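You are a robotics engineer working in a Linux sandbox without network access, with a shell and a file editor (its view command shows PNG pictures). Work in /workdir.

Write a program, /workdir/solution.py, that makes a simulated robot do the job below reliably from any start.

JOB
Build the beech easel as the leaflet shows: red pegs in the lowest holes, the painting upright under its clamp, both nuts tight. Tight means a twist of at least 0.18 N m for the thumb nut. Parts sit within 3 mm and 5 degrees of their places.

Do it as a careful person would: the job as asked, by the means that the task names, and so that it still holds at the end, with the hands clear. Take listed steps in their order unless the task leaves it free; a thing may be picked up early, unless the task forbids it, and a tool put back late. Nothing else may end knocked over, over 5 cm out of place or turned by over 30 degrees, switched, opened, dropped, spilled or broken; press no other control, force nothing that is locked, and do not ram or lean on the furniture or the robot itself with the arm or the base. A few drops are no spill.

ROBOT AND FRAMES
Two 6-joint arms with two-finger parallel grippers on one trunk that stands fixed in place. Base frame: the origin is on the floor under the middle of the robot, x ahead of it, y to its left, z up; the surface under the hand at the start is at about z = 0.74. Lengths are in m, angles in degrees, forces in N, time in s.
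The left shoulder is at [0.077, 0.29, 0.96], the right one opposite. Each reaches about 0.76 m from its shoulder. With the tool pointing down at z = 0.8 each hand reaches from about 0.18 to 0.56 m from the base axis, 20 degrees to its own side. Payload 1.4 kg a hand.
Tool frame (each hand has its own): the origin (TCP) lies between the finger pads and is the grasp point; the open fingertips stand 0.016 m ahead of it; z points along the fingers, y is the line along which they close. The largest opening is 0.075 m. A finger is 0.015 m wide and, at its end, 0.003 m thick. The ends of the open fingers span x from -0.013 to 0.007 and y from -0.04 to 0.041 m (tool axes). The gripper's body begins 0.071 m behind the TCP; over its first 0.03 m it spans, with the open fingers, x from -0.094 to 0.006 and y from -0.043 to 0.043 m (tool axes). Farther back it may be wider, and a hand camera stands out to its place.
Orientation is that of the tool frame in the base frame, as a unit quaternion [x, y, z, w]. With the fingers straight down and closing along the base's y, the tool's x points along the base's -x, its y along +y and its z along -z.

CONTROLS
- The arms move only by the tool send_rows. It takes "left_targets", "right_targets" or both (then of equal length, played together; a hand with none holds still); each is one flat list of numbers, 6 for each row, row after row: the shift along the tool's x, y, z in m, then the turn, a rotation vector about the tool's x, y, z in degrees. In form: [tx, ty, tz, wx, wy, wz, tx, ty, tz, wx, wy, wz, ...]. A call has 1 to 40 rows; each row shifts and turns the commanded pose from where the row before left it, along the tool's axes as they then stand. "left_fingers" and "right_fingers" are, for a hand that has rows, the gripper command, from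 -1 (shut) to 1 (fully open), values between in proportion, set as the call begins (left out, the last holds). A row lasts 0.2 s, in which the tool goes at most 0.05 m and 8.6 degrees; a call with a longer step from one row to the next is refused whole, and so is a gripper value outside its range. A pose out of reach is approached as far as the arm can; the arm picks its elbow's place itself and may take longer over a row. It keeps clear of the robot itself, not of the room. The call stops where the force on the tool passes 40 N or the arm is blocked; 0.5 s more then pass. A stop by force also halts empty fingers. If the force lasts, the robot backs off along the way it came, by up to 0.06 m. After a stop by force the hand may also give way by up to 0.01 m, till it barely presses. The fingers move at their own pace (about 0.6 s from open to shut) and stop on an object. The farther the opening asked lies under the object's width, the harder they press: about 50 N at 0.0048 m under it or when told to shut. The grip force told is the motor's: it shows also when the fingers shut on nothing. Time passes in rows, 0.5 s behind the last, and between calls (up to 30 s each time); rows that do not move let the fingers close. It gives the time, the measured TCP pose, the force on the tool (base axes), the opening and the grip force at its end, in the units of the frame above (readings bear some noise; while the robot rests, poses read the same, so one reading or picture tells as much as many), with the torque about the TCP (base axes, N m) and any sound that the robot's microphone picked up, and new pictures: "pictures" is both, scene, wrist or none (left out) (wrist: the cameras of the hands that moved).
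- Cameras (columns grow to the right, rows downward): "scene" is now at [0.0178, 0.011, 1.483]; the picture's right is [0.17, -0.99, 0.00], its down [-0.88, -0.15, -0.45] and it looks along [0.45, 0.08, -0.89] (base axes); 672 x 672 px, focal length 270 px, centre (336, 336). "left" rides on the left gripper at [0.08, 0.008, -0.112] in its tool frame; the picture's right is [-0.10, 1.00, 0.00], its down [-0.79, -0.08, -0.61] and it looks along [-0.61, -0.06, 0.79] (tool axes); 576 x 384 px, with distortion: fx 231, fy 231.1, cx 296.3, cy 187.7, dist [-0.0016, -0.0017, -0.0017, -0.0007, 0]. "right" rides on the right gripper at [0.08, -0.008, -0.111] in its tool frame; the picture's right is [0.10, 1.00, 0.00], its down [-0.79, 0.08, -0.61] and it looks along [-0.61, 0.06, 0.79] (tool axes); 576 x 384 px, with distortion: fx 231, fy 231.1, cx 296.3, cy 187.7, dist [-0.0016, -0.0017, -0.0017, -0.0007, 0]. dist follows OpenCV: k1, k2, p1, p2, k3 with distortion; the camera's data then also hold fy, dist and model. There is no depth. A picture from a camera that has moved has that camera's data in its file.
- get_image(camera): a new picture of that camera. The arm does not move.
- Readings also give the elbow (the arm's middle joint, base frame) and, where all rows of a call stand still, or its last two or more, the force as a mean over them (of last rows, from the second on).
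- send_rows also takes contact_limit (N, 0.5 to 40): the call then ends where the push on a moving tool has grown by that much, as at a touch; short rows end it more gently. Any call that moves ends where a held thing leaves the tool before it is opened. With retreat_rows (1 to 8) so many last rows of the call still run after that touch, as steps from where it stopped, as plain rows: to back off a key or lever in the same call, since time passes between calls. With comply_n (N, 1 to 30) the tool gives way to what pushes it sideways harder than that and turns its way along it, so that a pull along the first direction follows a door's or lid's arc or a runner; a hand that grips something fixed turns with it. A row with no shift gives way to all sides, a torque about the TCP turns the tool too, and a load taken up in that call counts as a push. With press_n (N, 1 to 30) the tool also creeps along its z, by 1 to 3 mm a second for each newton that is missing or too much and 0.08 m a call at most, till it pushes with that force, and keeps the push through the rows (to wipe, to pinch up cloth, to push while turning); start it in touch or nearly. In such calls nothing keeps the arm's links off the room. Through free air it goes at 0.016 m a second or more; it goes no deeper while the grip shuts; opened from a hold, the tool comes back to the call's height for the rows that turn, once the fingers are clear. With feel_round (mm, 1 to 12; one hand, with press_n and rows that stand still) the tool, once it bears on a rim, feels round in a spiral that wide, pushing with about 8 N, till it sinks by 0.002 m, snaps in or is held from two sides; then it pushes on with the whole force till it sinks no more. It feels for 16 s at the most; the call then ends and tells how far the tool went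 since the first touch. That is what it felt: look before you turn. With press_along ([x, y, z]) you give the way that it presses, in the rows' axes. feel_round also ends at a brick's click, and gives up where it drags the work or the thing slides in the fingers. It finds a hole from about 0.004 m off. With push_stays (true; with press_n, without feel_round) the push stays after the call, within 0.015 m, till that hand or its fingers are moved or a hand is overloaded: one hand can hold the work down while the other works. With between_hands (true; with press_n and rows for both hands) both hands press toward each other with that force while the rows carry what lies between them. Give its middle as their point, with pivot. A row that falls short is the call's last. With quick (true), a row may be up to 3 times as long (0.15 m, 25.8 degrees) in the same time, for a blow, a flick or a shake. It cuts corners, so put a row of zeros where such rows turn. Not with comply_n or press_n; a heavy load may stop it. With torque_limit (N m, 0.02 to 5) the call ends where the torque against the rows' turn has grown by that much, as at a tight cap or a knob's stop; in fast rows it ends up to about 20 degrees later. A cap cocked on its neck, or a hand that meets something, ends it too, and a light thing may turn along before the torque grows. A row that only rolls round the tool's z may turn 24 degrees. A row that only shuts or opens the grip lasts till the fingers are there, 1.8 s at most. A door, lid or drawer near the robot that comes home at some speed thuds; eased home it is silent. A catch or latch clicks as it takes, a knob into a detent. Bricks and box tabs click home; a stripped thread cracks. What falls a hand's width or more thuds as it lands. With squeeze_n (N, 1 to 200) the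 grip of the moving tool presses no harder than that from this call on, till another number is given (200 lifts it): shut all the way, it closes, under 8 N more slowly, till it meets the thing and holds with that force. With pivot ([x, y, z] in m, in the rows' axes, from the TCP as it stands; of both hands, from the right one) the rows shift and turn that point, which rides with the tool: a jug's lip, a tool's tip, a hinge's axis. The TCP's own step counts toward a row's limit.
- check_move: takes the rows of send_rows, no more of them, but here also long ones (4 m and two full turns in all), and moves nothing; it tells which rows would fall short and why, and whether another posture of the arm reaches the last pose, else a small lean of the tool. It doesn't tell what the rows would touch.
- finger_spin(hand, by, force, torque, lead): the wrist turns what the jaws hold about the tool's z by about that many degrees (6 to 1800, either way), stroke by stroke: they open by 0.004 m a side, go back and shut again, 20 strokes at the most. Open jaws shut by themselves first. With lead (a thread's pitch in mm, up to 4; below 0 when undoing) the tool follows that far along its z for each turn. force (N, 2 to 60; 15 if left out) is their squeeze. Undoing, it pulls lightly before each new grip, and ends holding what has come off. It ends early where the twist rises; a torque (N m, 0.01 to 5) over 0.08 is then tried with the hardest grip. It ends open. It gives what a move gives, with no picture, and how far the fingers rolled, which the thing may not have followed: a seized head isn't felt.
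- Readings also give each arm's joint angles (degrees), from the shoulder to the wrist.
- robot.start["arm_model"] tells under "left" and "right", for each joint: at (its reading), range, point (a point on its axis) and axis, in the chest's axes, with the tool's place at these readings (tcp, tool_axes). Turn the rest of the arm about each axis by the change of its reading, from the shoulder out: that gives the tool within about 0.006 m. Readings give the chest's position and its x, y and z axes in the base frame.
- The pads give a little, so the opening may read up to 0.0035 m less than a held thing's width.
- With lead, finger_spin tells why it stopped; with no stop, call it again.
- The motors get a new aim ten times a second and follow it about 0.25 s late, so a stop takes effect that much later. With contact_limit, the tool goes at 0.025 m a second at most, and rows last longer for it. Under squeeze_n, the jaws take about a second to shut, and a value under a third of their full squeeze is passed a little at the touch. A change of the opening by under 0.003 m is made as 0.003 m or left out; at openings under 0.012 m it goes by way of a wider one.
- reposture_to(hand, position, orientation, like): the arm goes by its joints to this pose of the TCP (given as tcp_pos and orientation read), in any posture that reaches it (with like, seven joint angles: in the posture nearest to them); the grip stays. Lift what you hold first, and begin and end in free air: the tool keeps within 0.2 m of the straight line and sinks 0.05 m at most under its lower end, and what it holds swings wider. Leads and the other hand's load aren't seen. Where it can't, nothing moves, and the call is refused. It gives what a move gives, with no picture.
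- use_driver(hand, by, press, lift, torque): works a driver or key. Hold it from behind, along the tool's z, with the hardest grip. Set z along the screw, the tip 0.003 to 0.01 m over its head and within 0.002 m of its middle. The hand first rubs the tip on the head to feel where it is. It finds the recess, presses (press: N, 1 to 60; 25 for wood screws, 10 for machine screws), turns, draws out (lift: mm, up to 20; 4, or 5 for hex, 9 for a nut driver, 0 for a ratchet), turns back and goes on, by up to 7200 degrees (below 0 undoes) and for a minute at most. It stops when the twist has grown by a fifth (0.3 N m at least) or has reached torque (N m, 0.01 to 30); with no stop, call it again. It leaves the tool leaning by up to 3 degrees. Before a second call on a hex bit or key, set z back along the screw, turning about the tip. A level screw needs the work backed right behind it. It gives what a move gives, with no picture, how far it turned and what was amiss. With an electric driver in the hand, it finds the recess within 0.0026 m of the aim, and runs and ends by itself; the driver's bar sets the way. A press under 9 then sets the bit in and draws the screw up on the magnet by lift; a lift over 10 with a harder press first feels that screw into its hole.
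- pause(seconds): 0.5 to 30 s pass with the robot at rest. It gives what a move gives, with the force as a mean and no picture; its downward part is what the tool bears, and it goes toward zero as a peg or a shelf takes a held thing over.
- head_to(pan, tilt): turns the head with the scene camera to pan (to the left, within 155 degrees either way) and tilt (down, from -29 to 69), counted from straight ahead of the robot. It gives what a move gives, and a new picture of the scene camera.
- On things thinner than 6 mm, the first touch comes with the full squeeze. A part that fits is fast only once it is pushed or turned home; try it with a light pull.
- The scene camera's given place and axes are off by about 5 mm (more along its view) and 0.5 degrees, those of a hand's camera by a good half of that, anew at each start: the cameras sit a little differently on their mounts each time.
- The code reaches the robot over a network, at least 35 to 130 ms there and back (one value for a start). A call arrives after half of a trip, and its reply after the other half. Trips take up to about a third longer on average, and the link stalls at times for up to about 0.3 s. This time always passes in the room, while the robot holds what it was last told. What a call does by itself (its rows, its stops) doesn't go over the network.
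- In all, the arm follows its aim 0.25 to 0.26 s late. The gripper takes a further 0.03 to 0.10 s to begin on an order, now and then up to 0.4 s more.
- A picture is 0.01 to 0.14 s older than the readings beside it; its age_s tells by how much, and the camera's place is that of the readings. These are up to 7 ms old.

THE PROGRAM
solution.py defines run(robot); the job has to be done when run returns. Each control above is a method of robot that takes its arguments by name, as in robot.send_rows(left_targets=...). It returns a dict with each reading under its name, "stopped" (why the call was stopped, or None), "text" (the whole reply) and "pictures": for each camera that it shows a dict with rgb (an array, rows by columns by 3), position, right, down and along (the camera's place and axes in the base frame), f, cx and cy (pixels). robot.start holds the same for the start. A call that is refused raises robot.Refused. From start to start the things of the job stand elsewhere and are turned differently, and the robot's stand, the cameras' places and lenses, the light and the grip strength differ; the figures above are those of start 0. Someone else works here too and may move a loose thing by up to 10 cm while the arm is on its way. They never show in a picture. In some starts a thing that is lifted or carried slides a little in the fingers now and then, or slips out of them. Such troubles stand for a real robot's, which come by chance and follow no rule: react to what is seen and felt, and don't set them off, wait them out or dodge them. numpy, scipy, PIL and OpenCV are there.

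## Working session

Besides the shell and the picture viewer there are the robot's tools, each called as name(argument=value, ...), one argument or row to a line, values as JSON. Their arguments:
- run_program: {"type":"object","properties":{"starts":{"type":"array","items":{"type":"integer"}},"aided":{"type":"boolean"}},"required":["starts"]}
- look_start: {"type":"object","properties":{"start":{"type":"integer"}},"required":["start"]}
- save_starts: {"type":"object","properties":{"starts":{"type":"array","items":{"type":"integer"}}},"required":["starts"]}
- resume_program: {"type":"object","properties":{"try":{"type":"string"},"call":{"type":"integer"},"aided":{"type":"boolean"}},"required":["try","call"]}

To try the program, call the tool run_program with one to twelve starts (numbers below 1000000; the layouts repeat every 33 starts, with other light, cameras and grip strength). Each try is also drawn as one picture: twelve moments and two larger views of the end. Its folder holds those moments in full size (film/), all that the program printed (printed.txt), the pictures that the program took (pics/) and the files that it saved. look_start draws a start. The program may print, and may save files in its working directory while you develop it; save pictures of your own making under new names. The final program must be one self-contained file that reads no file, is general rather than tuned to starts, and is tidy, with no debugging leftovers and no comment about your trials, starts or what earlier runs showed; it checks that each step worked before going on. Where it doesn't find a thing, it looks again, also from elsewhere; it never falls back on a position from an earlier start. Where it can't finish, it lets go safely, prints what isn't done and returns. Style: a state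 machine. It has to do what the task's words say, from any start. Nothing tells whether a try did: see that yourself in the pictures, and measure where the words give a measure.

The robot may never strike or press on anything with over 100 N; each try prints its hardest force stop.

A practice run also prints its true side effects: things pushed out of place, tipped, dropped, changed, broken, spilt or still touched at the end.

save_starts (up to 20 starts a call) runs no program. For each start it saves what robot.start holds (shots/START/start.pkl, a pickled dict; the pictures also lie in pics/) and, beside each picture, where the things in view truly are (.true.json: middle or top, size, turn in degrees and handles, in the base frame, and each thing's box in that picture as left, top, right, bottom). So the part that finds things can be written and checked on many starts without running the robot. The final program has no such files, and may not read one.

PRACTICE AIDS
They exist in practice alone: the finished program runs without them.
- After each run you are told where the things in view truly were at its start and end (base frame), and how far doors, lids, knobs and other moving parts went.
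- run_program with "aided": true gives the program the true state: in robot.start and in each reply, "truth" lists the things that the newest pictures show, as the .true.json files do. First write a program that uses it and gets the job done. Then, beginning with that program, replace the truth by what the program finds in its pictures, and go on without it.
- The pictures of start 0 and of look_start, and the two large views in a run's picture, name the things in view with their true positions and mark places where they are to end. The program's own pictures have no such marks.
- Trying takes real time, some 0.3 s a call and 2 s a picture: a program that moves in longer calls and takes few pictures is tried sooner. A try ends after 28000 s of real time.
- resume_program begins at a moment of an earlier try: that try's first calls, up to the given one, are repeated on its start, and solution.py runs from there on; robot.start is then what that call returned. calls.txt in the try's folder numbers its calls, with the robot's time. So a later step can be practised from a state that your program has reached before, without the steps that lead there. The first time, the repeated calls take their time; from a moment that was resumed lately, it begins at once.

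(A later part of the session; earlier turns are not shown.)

```bash
cd /workdir/dev; cat arms.py routes.py parts.py
```

```text
# ---------------------------------------------------------------- moving the arms
# Moves are planned in true joint angles. The aim that is sent leads each joint by what its friction holds it back.

class Trouble(Exception):
    """A step did not go as it should."""


def eased(count):
    share = np.arange(1, count + 1) / count
    return share - 0.8 * np.sin(2 * math.pi * share) / (2 * math.pi)


def within(axes, shift_mm, turn_degrees):
    """A tolerance along and about the axes of a pose."""
    return np.kron(np.eye(2), axes[:3, :3].T) / spread(shift_mm, turn_degrees)[:, None]


class Arms:
    ROW = np.array([0.046, 8.0])
    SAG = np.array([0.0, -0.13, -0.17, 0.0, 0.0, 0.0])
    SCATTER = np.array([0.11, 0.28, 0.24, 0.11, 0.08, 0.08])
    LEAST_STEP = np.array([0.18, 0.5, 0.4, 0.13, 0.11, 0.11])
    STIFFNESS = np.array([50.0, 60.0, 80.0, 20.0, 10.0, 10.0])

    def __init__(self, robot, world):
        self.robot, self.world = robot, world
        self.aim = {hand: world.tools[hand].readings for hand in HANDS}
        self.learned = {hand: np.zeros((2, 6)) for hand in HANDS}

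    def call(self, control, **arguments):
        try:
            reply = getattr(self.robot, control)(**arguments)
        except self.robot.Refused as refusal:
            raise Trouble(f'{control} was refused: {refusal}') from refusal
        self.world.read(reply)
        return reply

    def readings(self, hand):
        return self.world.tools[hand].readings

    def send(self, hand, aims, opening=None, pictures='none', **options):
        """Plays aims (in the readings' angles) as rows and gives the last reply."""
        poses = [fk(hand, self.aim[hand])]
        for aim in np.clip(aims, LIMITS[:, 0] + 0.7, LIMITS[:, 1] - 0.7):
            for count in itertools.count(1):
                P = fk(hand, np.linspace(self.aim[hand], aim, count + 1))
                if (np.transpose(gap(P[:-1], P[1:])) <= self.ROW).all():
                    break
            poses += list(P[1:])
            self.aim[hand] = aim
        rows = twist(np.array(poses[:-1]), np.array(poses[1:])) * np.repeat([1, math.degrees(1)], 3)
        if opening is not None:
            options[hand + '_fingers'] = float(np.clip(2 * opening / FULL_OPENING - 1, -1, 1))
        for first in range(0, len(rows), 40):
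            options[hand + '_targets'] = np.round(rows[first:first + 40], 9).ravel().tolist()
            reply = self.call('send_rows', pictures=pictures if first + 40 >= len(rows) else 'none', **options)
            if reply['stopped'] or 'out of reach' in reply['text']:
                self.aim[hand] = self.readings(hand)
                raise Trouble(f'the {hand} arm stopped: {reply["stopped"] or "out of reach"}')
        return reply

    @staticmethod
    def friction(q):
        return np.array([0.5, 1.15 + 0.96 * math.sin(math.radians(q[1])), 1.05, 1.22, 1.14, 0.82])

    def lead(self, hand, way):
        """The aims that take the joints through true angles; where they end, and which way each moved last."""
        way = np.asarray(way) - self.world.tools[hand].offset()
        if not np.isfinite(way).all():
            raise Trouble(f'the {hand} arm cannot reach there')
        place, sense, aims = self.readings(hand), np.zeros(6, int), []
        self.learned[hand] *= math.exp(-norm(way[-1] - place) / 80)
        for q in way:
            moves = np.abs(q - place) > 0.1
            sense, place = np.where(moves, np.sign(q - place).astype(int), sense), np.where(moves, q, place)
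            aims.append(place + self.SAG + sense * (self.friction(q) + self.learned[hand][sense.clip(0), range(6)]))
        return aims, place, sense

    def follow(self, hand, way, rest=2, learn=True, **options):
        """Goes through true joint angles, one set a row, and rests there."""
        start, learned, (aims, place, sense) = self.readings(hand), self.learned[hand], self.lead(hand, way)
        reply = self.send(hand, aims + [aims[-1]] * rest + [place + self.SAG], **options)
        if learn:
            short = sense * (place - self.readings(hand))
            learned[sense.clip(0), range(6)] += np.where(np.abs(self.readings(hand) - start) > 0.15, 0.6, 0.4) * short
            np.clip(learned, -0.5 * self.friction(place), 0.8 * self.friction(place), out=learned)
        return reply

    def levers(self, hand, point):
        """What one degree of each joint does at a point that rides with the tool, as twists (6x6)."""
        J = joint_twists(hand, self.world.tools[hand].angles())
        J[:3] += np.cross(J[3:].T, point).T
        return J * math.radians(1)

    def nudge(self, hand, pose, tolerance, point):
        """The small move of a few joints that best brings the tool to a pose, or None if there is no gain.

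        The tolerance is a matrix that turns an error (a twist about the point, in the base's axes) into a cost.
        """
        tool = self.world.tools[hand]
        J = tolerance @ self.levers(hand, point)
        wanted = tolerance @ twist(SAME, inv(at(point)) @ pose @ inv(tool.pose()) @ at(point))
        options = [(wanted @ wanted - 1.0, None)]
        for count in range(1, 7):
            for joints in map(list, itertools.combinations(range(6), count)):
                change = np.zeros(6)
                change[joints] = np.linalg.lstsq(J[:, joints], wanted, rcond=None)[0]
                change = np.sign(change) * np.maximum(np.abs(change), self.LEAST_STEP)
                cost = np.square(J @ change - wanted).sum() + np.square(J * self.SCATTER)[:, joints].sum()
                options.append((cost, change))
        return min(options, key=lambda option: option[0])[1]

    def settle(self, hand, pose, tolerance, point=None, tries=4, **options):
        """Nudges the tool toward a pose until it is near enough, or so many times."""
        tool = self.world.tools[hand]
        for _ in range(tries):
            if gap(tool.pose(), pose)[1] > 3.5:
                self.glide(hand, pose, stride=0.003, swing=1.2, learn=False, **options)
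                continue
            change = self.nudge(hand, pose, tolerance, pose[:3, 3] if point is None else point)
            if change is None:
                break
            count = math.ceil(np.abs(change).max() / 0.8)
            self.follow(hand, tool.angles() + np.outer(steps(0, count, 1)[1:] / count, change), rest=3, **options)

    def dip(self, hand, point, depth, **options):
        """Lowers a point that rides with the tool by turning the shoulder alone."""
        change = np.eye(6)[1] * -depth / self.levers(hand, point)[2, 1]
        way = self.world.tools[hand].angles() + np.outer(steps(0, 1, 0.2)[1:], change)
        return self.follow(hand, way, rest=3, learn=False, **options)

    def glide(self, hand, *poses, stride=0.02, swing=6.0, **options):
        """Goes straight through true tool poses."""
        ends = (self.world.tools[hand].pose(),) + poses
        return self.follow(hand, ik(hand, np.vstack([line(A, B, stride, swing) for A, B in zip(ends, ends[1:])])), **options)

    def beyond(self, hand, q, force, point=None):
        """By how much the joints have to aim beyond their places to push with a force at a point or the TCP."""
        point = fk(hand, q)[:3, 3] if point is None else point
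        return np.degrees(np.r_[force, np.cross(point, force)] @ joint_twists(hand, q) / self.STIFFNESS)

    def lean(self, hand, pose, point, force, **options):
        """Goes straight to a pose and on by as much as it takes to push with a force at a point."""
        tool = self.world.tools[hand]
        way = ik(hand, line(tool.pose(), pose, min(max(gap(tool.pose(), pose)[0] / 4, 0.001), 0.005), 1.0))
        return self.follow(hand, way + self.beyond(hand, tool.angles(), force, point) * eased(len(way))[:, None], learn=False, **options)

    def travel(self, hand, space, goal, **options):
        """Goes round the obstacles to true joint angles."""
        tool = self.world.tools[hand]
        path = space.path(tool.angles(), goal, tool.offset()) if np.isfinite(goal).all() else None
        if path is None:
            raise Trouble(f'no free way for the {hand} arm')
        way = []
        for a, b in zip(path, path[1:]):
            P = fk(hand, np.linspace(a, b, 11))
            length = np.sum(gap(P[:-1], P[1:]), axis=1) / self.ROW
            way += list(a + (b - a) * eased(int(1.8 * length.max()) + 2)[:, None])
        return self.follow(hand, way, **options)

    def relax(self, hand, **options):
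        """Stops pushing: the aim comes back to where the joints are."""
        return self.send(hand, np.linspace(self.aim[hand], self.readings(hand) + self.SAG, 4)[1:], **options)

    def grip(self, hand, opening, **options):
        return self.send(hand, [self.aim[hand]] * 2, opening, **options)

    def rebase(self, hand):
        """Makes the aim exactly known again after a stop or a press."""
        aim = self.readings(hand) + self.SAG
        T = fk(hand, aim)
        self.call('reposture_to', hand=hand, position=T[:3, 3].tolist(),
                  orientation=Rotation.from_matrix(T[:3, :3]).as_quat().tolist(), like=np.insert(aim, 2, 0).tolist())
        self.aim[hand] = aim


# ---------------------------------------------------------------- ways into the seats
# A tight joint is entered tilted: one corner is dipped in beside its place, slid to the wall, sunk and righted.
# Offsets from the seat are in mm and tilts are rotation vectors, both in the easel's axes.

X, Y, NIL = np.array([1.0, 0, 0]), np.array([0, 1.0, 0]), np.zeros(3)


@dataclass
class Step:
    """Where a corner is to go. Along `wall` it meets a wall on the way, which may yield with the whole easel.

    A fine step is checked by a look and set again; a dip is made by the shoulder alone, so that it stays in line.
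    """
    offset: np.ndarray
    tilt: np.ndarray = (0, 0, 0)
    wall: np.ndarray = (0, 0, 0)
    tries: int = 2
    squeeze: float = None
    fine: bool = False
    dip: bool = False


@dataclass
class Stage:
    """Steps of a corner, the first touching nothing, that are to take the part's mouths below a height."""
    corner: np.ndarray
    steps: list
    below: float


def hook(way, rim, width, toward, tilt, depth, offset=NIL, lean=NIL):
    """The steps that hook an edge of some width into its hole."""
    dip, tilt = 0.5 * (width - 3) * math.tan(math.radians(tilt)), lean + np.cross(toward * tilt, way)
    return [Step(offset - 3.5 * toward - way * (rim + 3), tilt),
            Step(offset - 3.5 * toward - way * (rim - dip), tilt, tries=3),
            Step(offset + 4 * toward - way * (rim - dip), tilt, toward, 3),
            Step(offset + 3.5 * toward - way * (rim - depth), lean + 0.8 * (tilt - lean), toward)]


def foot_route(side, seat):
    pitch, yaw = -10 * X, UP * (1 if seat == 0 else -1)
    across = hook(-UP, 28, 24, side * X, 12, 8, 5 * Y, pitch) + [Step((0, 5, 17), pitch, tries=1)]
    along = [Step((0, 4, 16.4), pitch, tries=3), Step((0, -4, 16.4), pitch + yaw, -Y, 3),
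             Step((0, -3.5, 9.5), 0.8 * pitch + 1.5 * yaw, -Y), Step((0, 0, 6), 1.5 * yaw, tries=1)]
    return [Stage(np.array([12 * side, 38.7, 0]), across, 23.5), Stage(np.array([0, 38.7, 0]), along, 10.5)]


def rail_route(side):
    def step(x, z, roll, **options):
        return Step((side * x, -6, z), -side * roll * Y, **options)

    corner = np.array([-43.4 * side, 0, 0])
    near = [step(-4, 33, 12), step(-4, 27.1, 12, tries=3), step(3, 27.1, 12, tries=3), step(5, 18, 8)]
    far = [step(0, 17, 8), step(-5, 17, 7), step(-5, 16, 1, tries=1, squeeze=10), step(7, 15, 0, tries=3),
           step(6, 13, -4, tries=1), step(0, 14, -4, tries=1)]
    back = hook(-UP, 12.2, 16, Y, 15, 6.5) + [Step((0, 1, 3), tries=1)]
    return [Stage(corner, near, 38), Stage(corner, far, 20), Stage(np.array([0, 8, 12.3]), back, 8)]


def upright_route(x, y):
    tilt = np.cross(12 * x * X + 9 * y * Y, -UP)
    steps = [Step((-2.7 * x, -3 * y, 24), tilt), Step((-2.7 * x, -3 * y, 19.7), tilt, tries=3),
             Step((3 * x, -1.5 * y, 19.7), tilt, x * X), Step((1.2 * x, 4.5 * y, 19.5), tilt, y * Y),
             Step((3 * x, 2.5 * y, 16), 0.6 * tilt, x * X + y * Y), Step((1.5 * x, 1.5 * y, 11), 0.15 * tilt, tries=1)]
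    return [Stage(np.array([6 * x, 9 * y, -21]), steps, 16.5)]


def peg_route(toward):
    tilt = np.cross(15 * toward, Y)
    steps = [Step(-2.2 * toward - 24 * Y, tilt, tries=4), Step(-2.2 * toward - 20.3 * Y, tilt),
             Step(2.5 * toward - 18 * Y, tilt), Step(2 * toward - 16 * Y, 0.5 * tilt, tries=1),
             Step(0.5 * toward - 13 * Y, tries=1)]
    return [Stage(22 * Y + 3.7 * toward, steps, 18)]


def nut_route(aside):
    return [Stage(NIL, [Step(aside + 12.2 * UP, tries=4, fine=True), Step(aside + 4 * UP, dip=True)], 7.6)]


def straight_route(kind):
    way, rim = kind.way_in, kind.entry / MM
    ledges = [(rim, 14), (rim - 21.8, 9)] if kind.name in ('ledge', 'clamp') else [(rim, min(rim, 8))]
    return [Stage(kind.mouth / MM, [Step(-way * (top + 2.5), tries=4), Step(-way * (top - depth), tries=1)],
                  top - 0.55 * depth) for top, depth in ledges]


HOME = {'painting': Step((0, 3.8, 0), 2 * X), 'clamp': Step((0, -1.5, 0))}


@functools.cache
def routes_of(name, seat):
    """The routes into a seat, each a list of stages."""
    signs = list(itertools.product((1, -1), repeat=2))
    if name == 'foot':
        return [foot_route(side, seat) for side in (1, -1)]
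    if name == 'dipper rail':
        return [rail_route(side) for side in (1, -1)]
    if name == 'upright':
        return [upright_route(*sign) for sign in signs]
    if name == 'peg':
        return [peg_route(toward) for toward in (UP, X, -X, -UP)]
    if name == 'nut':
        return [nut_route(aside) for aside in (NIL, NIL, *apply(rz(np.array([0, 120, 240, 60, 180, 300])), 1.2 * X))]
    return [straight_route(KINDS[name])]


def displacement(seat, corner, step):
    """The motion, in the easel's frame, from a seat to a step of a route."""
    tilt = about(apply(seat, corner * MM), twisted(np.r_[NIL, np.radians(step.tilt)]))
    return at(np.array(step.offset) * MM) @ tilt


@functools.cache
def tilts_of(name, seat):
    """For each route into a seat, the motions to those of its steps that differ in tilt; for a nut, a long stroke."""
    T = KINDS[name].seats[seat]
    if name == 'nut':
        return [about(T[:3, 3], rz(np.arange(-90, -161, -35)))]
    return [np.array(list({tuple(np.round(np.divide(step.tilt, 8))): displacement(T, stage.corner, step)
                           for stage in route[::-1] for step in stage.steps[::-1]}.values())[::-1])
            for route in routes_of(name, seat)]

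# ---------------------------------------------------------------- the easel's parts (mm)
# The easel's frame is its sill's: x to the right, y to the back, z up from the table.

SPAN = 56.0
POSTS_Y = -36.3
PITCH, THREAD = 1.0, 5.6
TIGHT = 0.32
HOVER = 0.007


def pair(half_x, *rest):
    """A box at each of the easel's two sides."""
    return [(x - half_x, x + half_x, *rest) for x in (-SPAN, SPAN)]


def place(x, y, z):
    return shift(x * MM, y * MM, z * MM)


@dataclass(eq=False)
class Kind:
    """A kind of part: its looks, its bulk, where it may be gripped, and where it belongs."""
    name: str
    shape: Shape
    bulk: list
    grips: list
    seats: list
    entry: float
    spins: np.ndarray = None
    rest: np.ndarray = None
    way_in: tuple = (0, 0, -1)
    squeeze: float = 60.0
    give: float = 0.3
    round: bool = False
    spot: tuple = (0, 0, 0)
    view: tuple = (0, 0, 0)
    mouths: tuple = ((0, 0, 0),)
    taker: str = None
    play: tuple = (0.4, 0.4, 0.5, 0.5, 0.5)

    def __post_init__(self):
        self.shape.done()
        self.bulk = np.array(self.bulk, float).reshape(-1, 3, 2) * MM
        self.spins = SAME[None] if self.spins is None else self.spins
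        self.rest = SAME if self.rest is None else self.rest
        self.entry *= MM
        self.way_in, self.view = np.array(self.way_in, float), np.array(self.view)
        self.play = np.r_[np.array([*self.play[:2], 0.15]) * MM, np.radians(self.play[2:])]
        self.spot, self.mouths = np.array(self.spot) * MM, np.array(self.mouths) * MM
        self.mouth = self.mouths.mean(0)


def make_kinds():
    half_turn, any_turn = rz(np.array([0, 180])), rz(np.arange(0, 360, 15))
    sill = Shape('beech').block([(-100, 100, -14, 14, 0, 28)], pair(12.6, -14, 14, 13.9, 28))
    foot = Shape('beech').block([(-12, 12, -83, 83, 0, 28)], [
        (-12, 12, -69.85, -52.65, 15.8, 28), (-12, 12, 38.7, 67.9, 0, 14.3), (-6.3, 6.3, 7.55, 26.45, 5, 28)])
    rail = Shape('beech').block([(-85, 85, -8, 8, 0, 28), (-26, 26, -54, -8, 0, 11.8)], pair(12.6, -8, 8, 0, 12.3))
    rail.rod((0, -31, 11.8), (0, -31, 20), 20, 'brass').disc((0, -31, 20), UP, 17.7, 'unknown')
    upright = Shape('beech').block([(-6, 6, -9, 9, -21, 0)])
    upright.hull(rectangle(9, 12, 0) + rectangle(9, 12, 196.2) + rectangle(5, 7.7, 200.3))
    upright.rod((0, 0, 200), (0, 0, 222), 2.8, 'steel', rims=(1,))
    for z, s in itertools.product((22, 44, 66), (-1, 1)):
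        upright.disc((0, 12 * s, z), (0, s, 0), 4.1)
    peg = Shape('red').hull([(8.66 * math.cos(t), y, 8.66 * math.sin(t))
                             for t in (np.arange(8) + 0.5) * math.pi / 4 for y in (-16, 0)])
    peg.rod((0, 0, 0), (0, 22, 0), 3.7, rims=(1,))
    ledge_bulk = [(-90, 90, -38, 18, 0, 16), (-90, 90, -38, -32.3, 16, 23)]
    ledge = Shape('beech').block(ledge_bulk, pair(9.8, -12.6, 12.6, 0, 16))
    painting = Shape('canvas').block([(-70, 70, -8, 8, 0, 100)])
    for band, low, high in (('meadow', 0.2, 26), ('trees', 26, 68), ('sky', 68, 99.8)):
        painting.solid(corners((-69.8, 69.8, -8.05, -7.9, low, high)), band)
    clamp = Shape('walnut').block([(-74, 74, -38, 18, 6.3, 22), (-74, 74, -38, -32.5, 0, 6.3),
                                   (-30, 30, 0, 18, 0, 6.3)], pair(9.8, -12.6, 12.6, 6.3, 22))
    head = Shape('beech').block([(-80, 80, -12, 12, 0, 12)])
    for x in (-SPAN, SPAN):
        head.disc((x, 0, 12), UP, 3.55).disc((x, 0, 0), -UP, 3.55)
    nut = Shape('black').rod((0, 0, 6.4), (0, 0, 19), 13.7).rod((0, 0, 0), (0, 0, 6.4), 7.1, rims=(0,))
    cup = Shape('steel').rod((0, 0, 0), (0, 0, 34), 16)

    posts = [(-SPAN, 0, 0), (SPAN, 0, 0)]

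    def both(y, z):
        return [place(x, y, z) for x in (-SPAN, SPAN)]

    return [
        Kind('sill', sill, [(-100, 100, -14, 14, 0, 28)],
             [(-43, 43, -14, 14, 0, 28), (69, 100, -14, 14, 0, 28), (-100, -69, -14, 14, 0, 28)], [SAME], 0, half_turn),
        Kind('foot', foot, [(-12, 12, -83, 83, 0, 28)],
             [(-12, 12, -83, 38, 0, 28), (-12, 12, 68, 83, 0, 28)], both(-53.3, 0), 28, spot=(0, 18, 0), view=(0, 1, 0),
             mouths=[(0, 53.3, 0)], play=(0.3, 0.3, 0.1, 0.2, 1.3)),
        Kind('dipper rail', rail, [(-85, 85, -8, 8, 0, 28), (-26, 26, -54, -8, 0, 12), (-11, 11, -51, -11, 12, 20),
                                   (-19, 19, -44, -18, 12, 20)],
             [(x - 8, x + 8, -8, 8, 12, 28) for x in (-30, -25, 25, 30)] + [(x - 8, x + 8, -8, 8, 0, 28) for x in (-79, 79)],
             [place(0, -114.55, 3.5)], 24.5, mouths=posts, taker='foot', play=(1.5, 0.5, 1.0, 0.1, 0.4)),
        Kind('upright', upright, [(-6, 6, -9, 9, -21, 0), (-9, 9, -12, 12, 0, 200), (-3, 3, -3, 3, 200, 222)],
             [(-9, 9, -12, 12, 4, 196)], both(POSTS_Y, 28), 21, half_turn, rx(-90),
             spot=(0, 0, 55), view=(0, 0, -1), mouths=[(0, 0, -21)], taker='foot', play=(0.6, 0.5, 0.3, 0.3, 1.2)),
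        Kind('peg', peg, [(-8, 8, -16, 0, -8, 8), (-4, 4, 0, 22, -4, 4)],
             [(-8, 8, -16, -4, -8, 8), (-8, 8, -19, -7, -8, 8)],
             both(POSTS_Y - 12, 50), 22, ry(np.arange(0, 360, 45)), way_in=(0, 1, 0), spot=(0, -8, 0),
             view=(0, 1, 0), mouths=[(0, 22, 0)], taker='upright', play=(0.6, 0.8, 1.5, 3, 1.5)),
        Kind('ledge', ledge, ledge_bulk, [(-90, 90, -38, 18, 0, 16)], [place(0, POSTS_Y, 57.8)], 192.2, mouths=posts, taker='upright', play=(0.7, 0.5, 1.5, 0.3, 0.4)),
        Kind('painting', painting, [(-70, 70, -8, 8, 0, 100)], [(-70, 70, -8, 8, 83, 100)],
             [place(0, POSTS_Y - 21.8, 73.8)], 7, squeeze=20, give=1.2, mouths=posts, taker='ledge', play=(1.5, 1.2, 1.0, 0.3, 0.8)),
        Kind('clamp', clamp, [(-74, 74, -38, 18, 0, 22)], [(-74, 74, -38, 18, 4, 22)],
             [place(0, POSTS_Y, 167.5)], 76.2, mouths=posts, taker='upright', play=(0.8, 0.8, 1.5, 0.5, 0.4)),
        Kind('head rail', head, [(-80, 80, -12, 12, 0, 12)], [(-80, 80, -12, 12, 0, 12)],
             [place(0, POSTS_Y, 228.2)], 21.8, half_turn, mouths=posts, taker='upright', play=(1.0, 1.0, 0.3, 0.2, 0.7)),
        Kind('nut', nut, [(-14, 14, -14, 14, 0, 19)], [(-14, 14, -7, 7, 3, 19)], both(POSTS_Y, 240.2), 9.8, any_turn,
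             round=True, taker='upright', play=(0.8, 0.8, 0.5, 0.5, 0)),
        Kind('cup', cup, [(-16, 16, -16, 16, 0, 34)], [(-16, 16, -7, 7, 12, 34)], [place(0, -145.55, 15.3)], 8.2,
             any_turn, squeeze=12, round=True, taker='dipper rail', play=(1.5, 1.2, 0.5, 0.5, 0))]


ORDER = make_kinds()
KINDS = {kind.name: kind for kind in ORDER}


def resting(kind, up):
    """The pose of a part that lies on the table with its middle over the origin and the given axis up."""
    up = np.array(up, float)
    x = np.roll(np.abs(up), 1)
    T = at(np.zeros(3), np.array([x, np.cross(up, x), up]))
    box = apply(T, [kind.shape.lo, kind.shape.hi])
    return shift(*-box.mean(0)[:2], TABLE_Z - box[:, 2].min()) @ T


def upward_axis(T):
    k = int(np.abs(T[2, :3]).argmax())
    return tuple(np.eye(3)[k] * np.sign(T[2, k]) + 0.0)


# ---------------------------------------------------------------- the gripper (mm, in the tool's frame)

FINGER_Z = np.array([16, 8, 0, -10, -20, -38, -52, -66.0])
FINGER_BACK = np.array([-5, -11, -18, -28, -38, -60, -90, -92.0])
FINGER_OUTSIDE = np.array([2.2, 3.2, 4.5, 7.0, 10.2, 17.2, 21.5, 25.0])
FINGER_FRONT = 7.0
FULL_OPENING = 0.075


def finger_shape():
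    """The finger on the side of +y, from its pad."""
    shape = Shape('black')
    rings = [[(x, y, z) for x in (FINGER_FRONT, back) for y in (0, outside)]
             for z, back, outside in zip(FINGER_Z, FINGER_BACK, FINGER_OUTSIDE)]
    for a, b in zip(rings, rings[1:]):
        shape.solid(a + b)
    return shape.edge([ring[1] for ring in rings[-2::-1]] + [ring[0] for ring in rings[:3]]).done()


def palm_shape():
    shape = Shape('black')
    shape.solid(corners((-94, 7, -45, 45, -84, -61)))
    shape.solid(corners((-73, -15, -29, 29, -190, -84)))
    return shape.done()


FINGER, PALM = finger_shape(), palm_shape()
MIRROR = np.diag([1.0, -1.0, 1.0, 1.0])
TABLE = Shape('table').block([(100, 1100, -700, 700, -30, -0.1)]).done()

PLATE = Shape('black').block([(-80, 165, -410, 410, 820, 890)]).done()
```

```bash
cd /workdir/dev; cat world.py finder.py t_plan.py
```

```text
# ---------------------------------------------------------------- the world as believed

CELL = 0.0025
MAP = np.stack(np.broadcast_arrays(np.arange(0.1, 1.0, CELL)[:, None], np.arange(-0.8, 0.8, CELL), TABLE_Z), -1)


def read_pose(reply, hand):
    return at(reply[hand + '_tcp_pos'], Rotation.from_quat(reply[hand + '_orientation']).as_matrix())


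def read_angles(reply, hand):
    """The six joint readings, with their rounding evened out by the read pose."""
    q = np.array(reply[hand + '_joint angles'])[[0, 1, 3, 4, 5, 6]]
    T, J = fk(hand, q), joint_twists(hand, q)
    J = np.vstack([T[:3, :3].T @ (J[:3] + np.cross(J[3:].T, T[:3, 3]).T), T[:3, :3].T @ J[3:]])
    weight = np.repeat([3.5, 0.9], 3)
    wanted = np.r_[twist(T, read_pose(reply, hand)) * weight, np.zeros(6)]
    return q + np.degrees(np.linalg.lstsq(np.vstack([J * weight[:, None], np.eye(6)]), wanted, rcond=None)[0])


class Part(Frame):
    """One part: loose on the table, in a hand or built in, once it has been found."""

    def __init__(self, belief, kind):
        super().__init__(belief)
        self.kind, self.found, self.seat, self.moves = kind, False, None, 0

    def lay(self, T, doubt):
        self.found, self.seat = True, None
        self.fix(None, T, doubt, apply(T, self.kind.shape.middle))

    def middle(self):
        return apply(self.pose(), self.kind.shape.middle)

    def play(self):
        """How far the part may be shifted unnoticed: in the fingers, on the table or in its seat."""
        if isinstance(self.parent, Tool):
            return spread((3, self.kind.give, 3), (self.kind.give, 5, self.kind.give))
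        return spread(1.5, 2) if self.parent else on_table(5, 0 if self.kind.round else 3)

    def loose(self):
        return self.found and self.seat is None and self.parent is None


class World:
    def __init__(self, start):
        self.belief = Belief()
        self.tools = {hand: Tool(self.belief, hand, read_angles(start, hand)) for hand in HANDS}
        self.opening = {hand: start[hand + '_opening'] for hand in HANDS}
        self.cameras = {'scene': Frame(self.belief)}
        for hand in HANDS:
            mount = inv(read_pose(start, hand)) @ Picture(start['pictures'][hand]).read_pose
            self.cameras[hand] = Frame(self.belief).fix(self.tools[hand], mount, spread(2.2, 0.3))
        self.parts = [Part(self.belief, kind) for kind in KINDS.values() for _ in kind.seats]
        self.sill = self.parts[0]
        self.furniture = Obstacles()
        self.table = np.minimum(0.15 - np.abs(MAP[..., 0] - 0.48), 0.45 - np.abs(MAP[..., 1]))

    def table_room(self, points):
        """How far points lie within the edges of the table's free top."""
        cells = np.clip(np.rint((points - MAP[0, 0])[..., :2] / CELL), 0, np.subtract(self.table.shape, 1)).astype(int)
        return self.table[cells[..., 0], cells[..., 1]]

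    def read(self, reply):
        for hand in HANDS:
            self.tools[hand].moved(read_angles(reply, hand))
            self.opening[hand] = reply[hand + '_opening']

    def aim_head(self, picture):
        self.cameras['scene'].fix(None, picture.read_pose, spread(5, 0.5))

    def jolt(self, drift):
        """Notes that the easel has been dragged by about so much, and that its joints may have given."""
        drift = drift * [1, 1, 0]
        self.sill.nominal, self.sill.pivot = at(drift) @ self.sill.nominal, self.sill.pivot + drift
        self.sill.stir(on_table(2, 1.2))
        for part in self.parts[1:]:
            if part.seat is not None:
                self.belief.fade(part.slots, 0.7, 0.7 * part.kind.play)

    def swivel(self, point, degrees):
        """Notes that the easel may have turned by about so much round an upright axis through a point."""
        turn = np.zeros(len(self.belief.mean))
        turn[self.sill.slots] = np.r_[np.cross(UP, self.sill.pose()[:3, 3] - point), UP] * math.radians(degrees)
        self.belief.covariance = self.belief.covariance + np.outer(turn, turn)
        self.jolt(np.zeros(3))

    def held(self, hand):
        return next((part for part in self.parts if part.found and part.parent is self.tools[hand]), None)

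    def scenery(self):
        things = [(TABLE, shift(z=TABLE_Z), None)]
        things += [(part.kind.shape, part.pose(), part) for part in self.parts if part.found]
        for hand, tool in self.tools.items():
            T, pad = tool.pose(), shift(y=self.opening[hand] / 2)
            things += [(FINGER, T @ pad, tool), (FINGER, T @ MIRROR @ pad, tool), (PALM, T, None)]
        return things

    def fit(self, picture, camera, chosen, loosened=()):
        """Fits the chosen frames, allowing that some (frame, times its play) have been shifted."""
        covariance = self.belief.covariance
        for frame, scale in loosened:
            frame.stir(scale * frame.play())
        fit = Fit(picture, self.cameras[camera], self.scenery, chosen)
        self.belief.covariance = covariance
        return fit

    def look(self, picture, camera):
        """Learns from a picture; gives, for each part in view, the share of its edges that were found."""
        chosen = [part for part in self.parts if part.found]
        fit, loosened = self.fit(picture, camera, chosen), []
        if camera in HANDS and fit.total() < 0.65 * sum(fit.seen.values()):
            other = self.fit(picture, camera, chosen, [(self.tools[camera], 1)])
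            if other.total() > 1.2 * fit.total() + 3:
                fit, loosened = other, [(self.tools[camera], 1)]
        for part, scale in itertools.product(chosen, (1, 3.5)):
            watched = scale == 1 and (part.parent and part.seat is None or part is self.sill)
            if fit.seen[part] > 8 and fit.support[part] < (0.93 if watched else 0.5 if scale == 1 or not part.loose() else 0):
                other = self.fit(picture, camera, chosen, loosened + [(part, scale)])
                gain = other.total() - fit.total() - 0.5 * max(other.surprise() - fit.surprise(), 0)
                if gain > 2 + 0.04 * scale * fit.seen[part] and other.support[part] > 0.4:
                    fit, loosened = other, loosened + [(part, scale)]
        support = {part: fit.support[part] for part in chosen if fit.seen[part] > 8}
        if min(support.values(), default=1) < 0.25:
            fit = self.fit(picture, camera, [part for part in chosen if support.get(part, 1) >= 0.25], loosened)
        fit.accept()
        return support


# ---------------------------------------------------------------- finding things on the table
# A surface's looks are its red, green and blue as shares of the table's, on top faces and on sides.

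LOOKS_OF = {'table': [(1, 1, 1), (1, 1, 1)], 'unknown': [(1.5, 0.9, 0.65), (1.5, 1.1, 1.0)],
            'beech': [(2.05, 1.05, 0.63), (1.1, 0.58, 0.35)], 'walnut': [(1.3, 0.62, 0.47), (0.6, 0.31, 0.25)],
            'red': [(1.7, 0.52, 0.42), (1.3, 0.42, 0.34)], 'black': [(0.58, 0.42, 0.41), (0.3, 0.26, 0.26)],
            'hole': [(0.6, 0.3, 0.15), (0.6, 0.3, 0.15)], 'brass': [(1.4, 0.7, 0.28), (1.2, 0.6, 0.25)],
            'steel': [(1.15, 0.89, 0.88), (0.68, 0.68, 0.68)], 'canvas': [(2.3, 1.66, 1.52), (1.65, 1.24, 1.12)],
            'meadow': [(0.9, 0.8, 0.45), (0.7, 0.62, 0.36)], 'trees': [(1.8, 1.45, 1.35), (1.4, 1.13, 1.05)],
            'sky': [(2.3, 1.75, 1.7), (1.8, 1.38, 1.33)]}
MARGIN = 14
TO_TINT = np.float32([[0.25, 0.5, 0.25], [1.0, 0, -1.0], [1.2, -2.4, 1.2]]).T
TINTS = (np.float32([LOOKS_OF[name] for name in SURFACES]) - 1) @ TO_TINT


def ways_up(kind):
    """The axes that may point up when a part lies on the table, the usual one first."""
    size = kind.shape.hi - kind.shape.lo
    axes = [tuple(np.eye(3)[k] * s + 0.0) for k in (2, 0, 1) for s in (1, -1) if size[k] < (0.03 if kind.name == 'cup' else 0.105) or k == 0 and kind.round]
    kept = [upward_axis(kind.rest)]
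    for up in axes:
        if (np.abs(kind.spins[:, :3, :3] @ up - np.array(kept)[:, None]).max(-1) > 0.01).all():
            kept.append(up)
    return kept


@functools.cache
def probes_of(name, up):
    """Points on the top faces of a lying part, their surfaces, and points on the table around it."""
    kind, T = KINDS[name], resting(KINDS[name], up)
    line = np.arange(-kind.shape.radius - 0.008, kind.shape.radius + 0.008, MM)
    floor = np.stack(np.broadcast_arrays(line[:, None], line, TABLE_Z), -1)
    eye = np.array([0, 0, 20.0])
    distance, _, surface, owner = cast([(kind.shape, T)], eye, unit(floor.reshape(-1, 3) - eye))
    inside = (owner == 0).reshape(floor.shape[:2]).astype(np.uint8)
    within, beyond = [cv2.distanceTransform(mask, cv2.DIST_L2, 5).ravel() for mask in (inside, 1 - inside)]
    random = np.random.default_rng(0)
    top, around = [random.permutation(np.nonzero(mask)[0])[:count]
                   for mask, count in ((within > 2, 64), (np.abs(beyond - 5) < 1, 40))]
    points = floor.reshape(-1, 3).copy()
    points[top, 2] = eye[2] - distance[top]
    return points[top], surface[top], points[around]


def distance_to(mask):
    return cv2.distanceTransform(np.uint8(mask == 0), cv2.DIST_L2, 5) * CELL


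def hull_of(mask):
    filled = np.zeros(mask.shape, np.uint8)
    return (cv2.fillConvexPoly(filled, cv2.convexHull(cv2.findNonZero(np.uint8(mask))), 1) if mask.any() else filled) > 0


class TopView:
    """A picture laid flat on the table's plane; what known things hide is left out."""

    def __init__(self, picture, camera, things, balls, table):
        self.eye = eye = camera[:3, 3]
        self.rays = unit(MAP - eye)
        seen = apply(inv(camera), MAP)
        pixels = picture.project(seen)
        self.in_view = picture.inside(pixels) & (seen[..., 2] > 0.3 * norm(seen))
        hidden = np.zeros(MAP.shape[:2], np.uint8)
        for shape, T in things:
            window, _, _, covered = self.render(shape, T)
            hidden[window] |= covered
        for ball in balls[balls[:, 2] < eye[2] - 0.1]:
            radius = (ball[3] + 0.02) * (eye[2] - TABLE_Z) / (eye[2] - ball[2]) / CELL
            cv2.circle(hidden, tuple(int(v) for v in self.cells(ball[:3])[::-1]), int(radius), 1, -1)
        self.visible = self.in_view & (cv2.dilate(hidden, np.ones((3, 3))) == 0)
        rgb = picture.sample(pixels) + picture.dark
        hue = np.log(rgb[..., :1] / rgb[..., 1:]).sum(-1)
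        known = self.visible & (table > 0.01)
        usual = np.percentile(hue[known], 35) if known.any() else 0.0
        self.bare = self.visible & (np.abs(hue - usual) < 0.25)
        weighted = cv2.resize(np.dstack([rgb, np.ones_like(hue)]) * self.bare[..., None], None, None, 0.125, 0.125, cv2.INTER_AREA)
        weighted = cv2.resize(cv2.GaussianBlur(weighted, (0, 0), 3) + 0.01 * weighted.mean((0, 1)) + 1e-9, hue.shape[::-1])
        self.tint = cv2.GaussianBlur((rgb * weighted[..., 3:] / weighted[..., :3] - 1) @ TO_TINT, (0, 0), 0.8)
        self.padded = np.pad(np.dstack([self.tint, np.ones_like(hue)]) * self.visible[..., None], [(MARGIN, MARGIN)] * 2 + [(0, 0)])
        self.focal, self.likeness = picture.f[0], {}
        self.top = hull_of(distance_to(~self.bare) > 0.015) | (table > 0)
        self.near_table = self.visible & (distance_to(distance_to(self.bare) > 0.1) > 0.1)

    def cells(self, points):
        """Where points appear on the map."""
        scale = (self.eye[2] - TABLE_Z) / np.maximum(self.eye[2] - points[..., 2:], 0.01)
        return (self.eye[:2] + (points[..., :2] - self.eye[:2]) * scale - MAP[0, 0, :2]) / CELL

    def render(self, shape, T):
        """The window of the map around a thing, and in it: its surfaces, its sides, and its outline filled."""
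        cells = self.cells(apply(T, corners(np.c_[shape.lo, shape.hi].ravel())))
        low, high = [np.clip(v, 0, MAP.shape[:2]).astype(int) for v in (cells.min(0) - 4, cells.max(0) + 5)]
        window = slice(low[0], high[0]), slice(low[1], high[1])
        rays = self.rays[window]
        _, normal, surface, owner = cast([(shape, T)], self.eye, rays.reshape(-1, 3))
        return window, *[a.reshape(rays.shape[:2]) for a in (surface, normal[:, 2] < 0.7, owner == 0)]

    def like(self, surface):
        """How much each cell looks like the top of a surface; where it is hidden, nothing speaks for or against."""
        if surface not in self.likeness:
            least = [0.3, 0.1, 0.1] if TINTS[surface, 0].any() else [0.5, 0.25, 0.25]
            width = np.maximum(0.4 * norm(TINTS[surface, 0]), np.float32(least))
            like = np.exp(-0.5 * np.square((self.tint - TINTS[surface, 0]) / width).sum(-1))
            self.likeness[surface] = np.where(self.visible, like, np.float32(0.35))
        return self.likeness[surface]

    def score(self, probes, places, count=None):
        """A quick rating of places (x, y, turn in rad) by the first so many probes."""
        def lookup(surface, points):
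            cos, sin = np.cos(places[:, 2:]), np.sin(places[:, 2:])
            x, y, z = np.float32(points.T)
            scale = np.float32((self.eye[2] - TABLE_Z) / (self.eye[2] - z) / CELL)
            eye, origin = np.float32(self.eye), np.float32((self.eye - MAP[0, 0]) / CELL)
            return cv2.remap(self.like(surface), (places[:, 1:2] - eye[1] + sin * x + cos * y) * scale + origin[1],
                             (places[:, :1] - eye[0] + cos * x - sin * y) * scale + origin[0], cv2.INTER_LINEAR)

        top, surfaces, around = [p[:count] for p in probes]
        raised = around + UP * (probes[0][:, 2].max() - TABLE_Z)
        inside = sum(lookup(s, top[surfaces == s]).sum(1) for s in np.unique(surfaces)) / len(top)
        return inside * (0.4 + 0.6 * np.maximum(*[lookup(SURFACE_ID['table'], p) for p in (around, raised)]).mean(1))

    def proposals(self, kind, up):
        """The likeliest poses of a part that lies with some axis up."""
        probes = top, surfaces, _ = probes_of(kind.name, up)
        surface, size = np.bincount(surfaces).argmax(), norm(top[:, :2]).max()
        turns = np.zeros(1) if kind.round and up[2] else steps(0, 2 * math.pi, 0.005 / size)[1:]
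        area = self.near_table & (distance_to(self.top) < 0.02 + top[:, 2].max() - TABLE_Z)
        cells = MAP[::2, ::2][((self.like(surface) > 0.3) & area)[::2, ::2]]
        random = np.random.default_rng(0)
        cells, places = random.permutation(cells)[:4000], []
        for anchor in top[surfaces == surface][:2]:
            spot = self.eye + (cells - self.eye) * (self.eye[2] - anchor[2]) / (self.eye[2] - TABLE_Z)
            middle = spot[:, None, :2] - apply(rz(np.degrees(turns)), anchor)[:, :2]
            places.append(np.dstack([middle, np.broadcast_to(turns, middle.shape[:2])]).reshape(-1, 3))
        places = np.float32(np.vstack(places))
        for count, kept in ((6, 20000), (None, 3000)) if len(places) else ():
            scores = np.concatenate([self.score(probes, some, count) for some in np.array_split(places, len(places) // 20000 + 1)])
            places = places[np.argsort(-scores)[:kept]]
        poses = []
        while len(places) and len(poses) < 20:
            best = places[0]
            places = places[(norm(places[:, :2] - best[:2]) > max(0.6 * size, 0.02)) | (np.abs(np.cos(places[:, 2] - best[2])) < 0.8)]
            for width in (0.003, 0.0015, 0.0007):
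                tried = np.float32(np.vstack([best, best + random.normal(0, width, (80, 3)) * [1, 1, (len(turns) > 1) / size]]))
                best = tried[self.score(probes, tried).argmax()]
            for turn in (0, 180)[:len(turns)]:
                poses.append(self.centred(kind, shift(*best[:2]) @ rz(math.degrees(best[2]) + turn) @ resting(kind, up)))
        return poses

    def paint(self, kind, T):
        """The window around a part, its outline filled, and the tints that it should give there."""
        window, surface, side, covered = self.render(kind.shape, T)
        tints = TINTS[surface, side.astype(int)] * covered[..., None]
        blur = math.hypot(0.8, 0.5 * norm(T[:3, 3] - self.eye) / self.focal / CELL)
        return window, covered, cv2.GaussianBlur(tints, (0, 0), blur) if covered.any() else tints

    def centred(self, kind, T):
        """The pose shifted on the table to where the part explains most."""
        window, covered, wanted = self.paint(kind, T)
        if not covered.any():
            return T
        wide = tuple(slice(w.start, w.stop + 2 * MARGIN) for w in window)
        gain = cv2.matchTemplate(self.padded[wide], np.dstack([2 * wanted, -0.7 * np.square(wanted).sum(-1)]), cv2.TM_CCORR)
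        gain = cv2.resize(gain, None, None, 5, 5, cv2.INTER_CUBIC)
        move = ((np.array(np.unravel_index(gain.argmax(), gain.shape)) - 2) / 5 - MARGIN) * CELL
        return shift(*move * (self.eye[2] - T[2, 3] - 0.01) / (self.eye[2] - TABLE_Z)) @ T

    def rate(self, kind, T):
        """How much of the picture a part at a pose explains, that as a share of its due, and its share in sight."""
        window, covered, wanted = self.paint(kind, T)
        visible = self.visible[window]
        if (covered & visible).sum() < 10:
            return 0.0, 0.0, 0.0
        near = visible & (cv2.dilate(np.uint8(covered), np.ones((3, 3))) > 0)
        weight = [0.35 if kind.shape.surface == 'steel' else 1, 1, 1]
        tint, wanted = self.tint[window][near] * weight, wanted[near] * weight
        rest = np.square(tint - wanted).sum()
        return np.square(tint).sum() - rest, 1 - rest / np.square(wanted).sum(), visible[covered].mean()

    def cover(self, kind, T):
        window, _, _, covered = self.render(kind.shape, T)
        mask = np.zeros(MAP.shape[:2], bool)
        mask[window] = covered
        return mask


class Finder:
    """Finds the parts, the table's free top and the other things on it."""
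    LIKELY = {'beech': 0.84, 'walnut': 0.8, 'red': 0.7, 'black': 0.86, 'canvas': 0.7, 'steel': 0.5}

    def __init__(self, world):
        self.world = world

    def view(self, picture, camera, without=()):
        world = self.world
        things = [(shape, T) for shape, T, frame in world.scenery()[1:] if frame not in without] + [(PLATE, SAME)]
        balls = [whole_arm(hand, world.tools[hand].angles()) for hand in HANDS if hand != camera]
        return TopView(picture, world.cameras[camera].pose(), things, np.vstack(balls), world.table)

    def check(self, picture, camera, parts, strict=False):
        """Counts as lost those of some loose parts whose places are in sight and do not show them."""
        view = self.view(picture, camera, parts)
        for part in parts:
            _, quality, in_sight = view.rate(part.kind, part.pose())
            steep = unit(view.eye - part.middle())[2] > 0.55
            part.found = in_sight < 0.5 or not steep or quality > self.LIKELY[part.kind.shape.surface] - (0.05 if strict else 0.35)

    def lost(self):
        return [part for part in self.world.parts if not part.found]

    def find(self, picture, camera, overturned):
        """Gives the lost parts the places that explain the picture best; tells whether any was found."""
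        lost, view, options = self.lost(), self.view(picture, camera), []
        for kind in dict.fromkeys(part.kind for part in lost):
            for k, up in enumerate(ways_up(kind)[:None if overturned else 1]):
                for T in view.proposals(kind, up):
                    gain, quality, in_sight = view.rate(kind, T)
                    if quality > self.LIKELY[kind.shape.surface] and in_sight > 0.55 and self.possible(kind, T):
                        options.append((gain * quality ** 4 * (1 - 0.05 * (k > 0)), quality, kind, T))
        taken = np.zeros(MAP.shape[:2], bool)
        for _, quality, kind, T in sorted(options, key=lambda option: -option[0]):
            part, cover = next((part for part in lost if part.kind is kind and not part.found), None), view.cover(kind, T)
            if part and taken[cover].mean() < 0.3:
                taken |= cover
                part.lay(T, on_table(2.5, 0 if kind.round and abs(T[2, 2]) > 0.9 else 0.15 / kind.shape.radius))
                part.quality = quality
        return taken.any()

    def possible(self, kind, T):
        """Whether a part can lie at a pose: not far off, and not within the other things on the table."""
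        middle = apply(T, kind.shape.middle)
        return middle[0] < 0.78 and self.world.furniture.clearance(np.r_[middle, 0][None, None])[0] > 0

    def map_table(self, picture):
        """Takes the table's bare top as free room, and what else stands on it as obstacles."""
        world = self.world
        view = self.view(picture, 'scene', world.parts)
        free = view.bare.copy()
        for part in world.parts:
            if part.found:
                free |= cv2.dilate(view.cover(part.kind, part.pose()).astype(np.uint8), np.ones((5, 5))) > 0
        free = cv2.morphologyEx(free.astype(np.uint8), cv2.MORPH_OPEN, np.ones((3, 3)))
        labels = cv2.connectedComponents(free)[1]
        free = (labels == np.bincount(labels[world.table > 0], minlength=2)[1:].argmax() + 1).astype(np.uint8)
        free = cv2.morphologyEx(free, cv2.MORPH_CLOSE, np.ones((7, 7)))
        world.table = distance_to(free == 0) - distance_to(free)
        others = cv2.morphologyEx(((free == 0) & hull_of(free) & view.visible).astype(np.uint8), cv2.MORPH_OPEN, np.ones((9, 9)))
        world.furniture = Obstacles()
        for column in range(0, MAP.shape[1], 20):
            rows = np.nonzero(others[:, column:column + 20].any(1))[0]
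            if len(rows):
                self.add_obstacle(view, free[:, column:column + 20].all(1), rows[0], column)

    def add_obstacle(self, view, free, row, column):
        """A stepped block from where a thing stands, as high as the strip of the table that it hides allows."""
        (near, right, _), behind = MAP[row, column], np.nonzero(free[row:])[0]
        depth = behind[0] * CELL if len(behind) else 0.4
        height = min((view.eye[2] - TABLE_Z) * depth / (near + depth - view.eye[0]), 0.28)
        boxes = [[(near + k * 0.035, near + min(depth, 0.25)), (right, right + 20 * CELL), (0, min(0.095 * (k + 1), height))]
                 for k in range(math.ceil(height / 0.095))]
        self.world.furniture.add(shift(z=TABLE_Z), np.array(boxes))
import os; os.environ['MODS']='head kin shapes parts eye belief space world grasps routes planner dbg'
from lib import *
import time,sys,lay,pickle
os.chdir('/workdir')
TAB=pickle.load(open('dev/tables.pkl','rb'))
def setup(s):
    st=pickle.load(open(f'shots/{s}/start.pkl','rb'))
    w=World(st); truth=lay.things(s); from_truth(w,truth)
    x0,x1,y0,y1=TAB[s]
    w.table=np.min([MAP[...,0]-x0,x0+0.68-MAP[...,0],MAP[...,1]-y0,y1-MAP[...,1]],0)
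    lf=[t for t in truth if t['name']=='leaflet']
    c,yaw=(lf[0]['centre'],lf[0]['yaw']) if lf else ([max(x0+0.55,0.72),-0.06,0],-90)
    w.furniture.add(shift(c[0],c[1],TABLE_Z)@rz(yaw),np.array([[[-0.21,0.21],[-0.097,0.097],[0,0.09]],[[-0.21,0.21],[-0.045,0.097],[0.09,0.18]],[[-0.21,0.21],[0.007,0.097],[0.18,0.265]]]),'leaflet')
    for p in w.parts:
        if not p.found: p.lay(shift(0.3,-0.55)@resting(p.kind,upward_axis(p.kind.rest)),on_table(1,1))
    return w
def dry(s,seed=None):
    w=setup(s); P=Planner(w); t=time.time(); rng=np.random.default_rng(seed)
    ok=P.choose_site(); ts=time.time()-t
    if not ok: print(s,'NO SITE'); return
    if seed is not None:
        for h in HANDS: w.belief.mean[w.tools[h].steady]=rng.normal(0,1,6)*np.radians([1.2,1.5,2,3,2,2])
    log=[]; T0=time.time()
    for kind in KINDS.values():
        n=0
        while P.open_seats(kind):
            t=time.time(); m=P.next_move(kind); dt=time.time()-t; n+=1
            if m is None or n>12:
                p=next(p for p in w.parts if p.kind is kind and p.loose()); seat=P.open_seats(kind)[0]
                log.append('FAIL %s%s'%(kind.name,p.middle()[:2].round(2)))
                p.fix(None,P.site@kind.seats[seat],on_table(1,1)); p.seat=seat; continue
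            if m.seat is None: m.part.lay(m.target,on_table(1,1)); m.part.moves+=1; log.append('(%s%s%s)'%(m.part.kind.name[:2],m.hand[0].upper(),' rake' if m.raked else ' tw' if not m.part.kind.round and gap(m.swing,SAME)[1]>1 else ''))
            else:
                m.part.fix(None,P.easel()@m.target,on_table(1,1)); m.part.seat=m.seat; log.append('%s%s%.0f'%(kind.name[:2],m.hand[0].upper(),m.cost))
                if kind.name=='sill': w.sill.fix(None,P.site,on_table(1,1))
                if kind.name=='foot' and seed is not None:
                    D=about(w.sill.middle(),rz(rng.normal(0,1.5)))@shift(*rng.normal(0,0.005,2))
                    for p in w.parts:
                        if p.seat is not None: p.fix(None,D@p.pose(),on_table(1,1))
            if dt>8: log[-1]+='[%.0fs]'%dt
    print(s,'site',P.site[:2,3].round(2),heading(P.site[:3,1]).round(),'%.0f+%.0fs'%(ts,time.time()-T0),len(log),' '.join(log),flush=True)
if __name__=='__main__':
    for s in sys.argv[1:]: dry(*map(int,s.split(':')))
```

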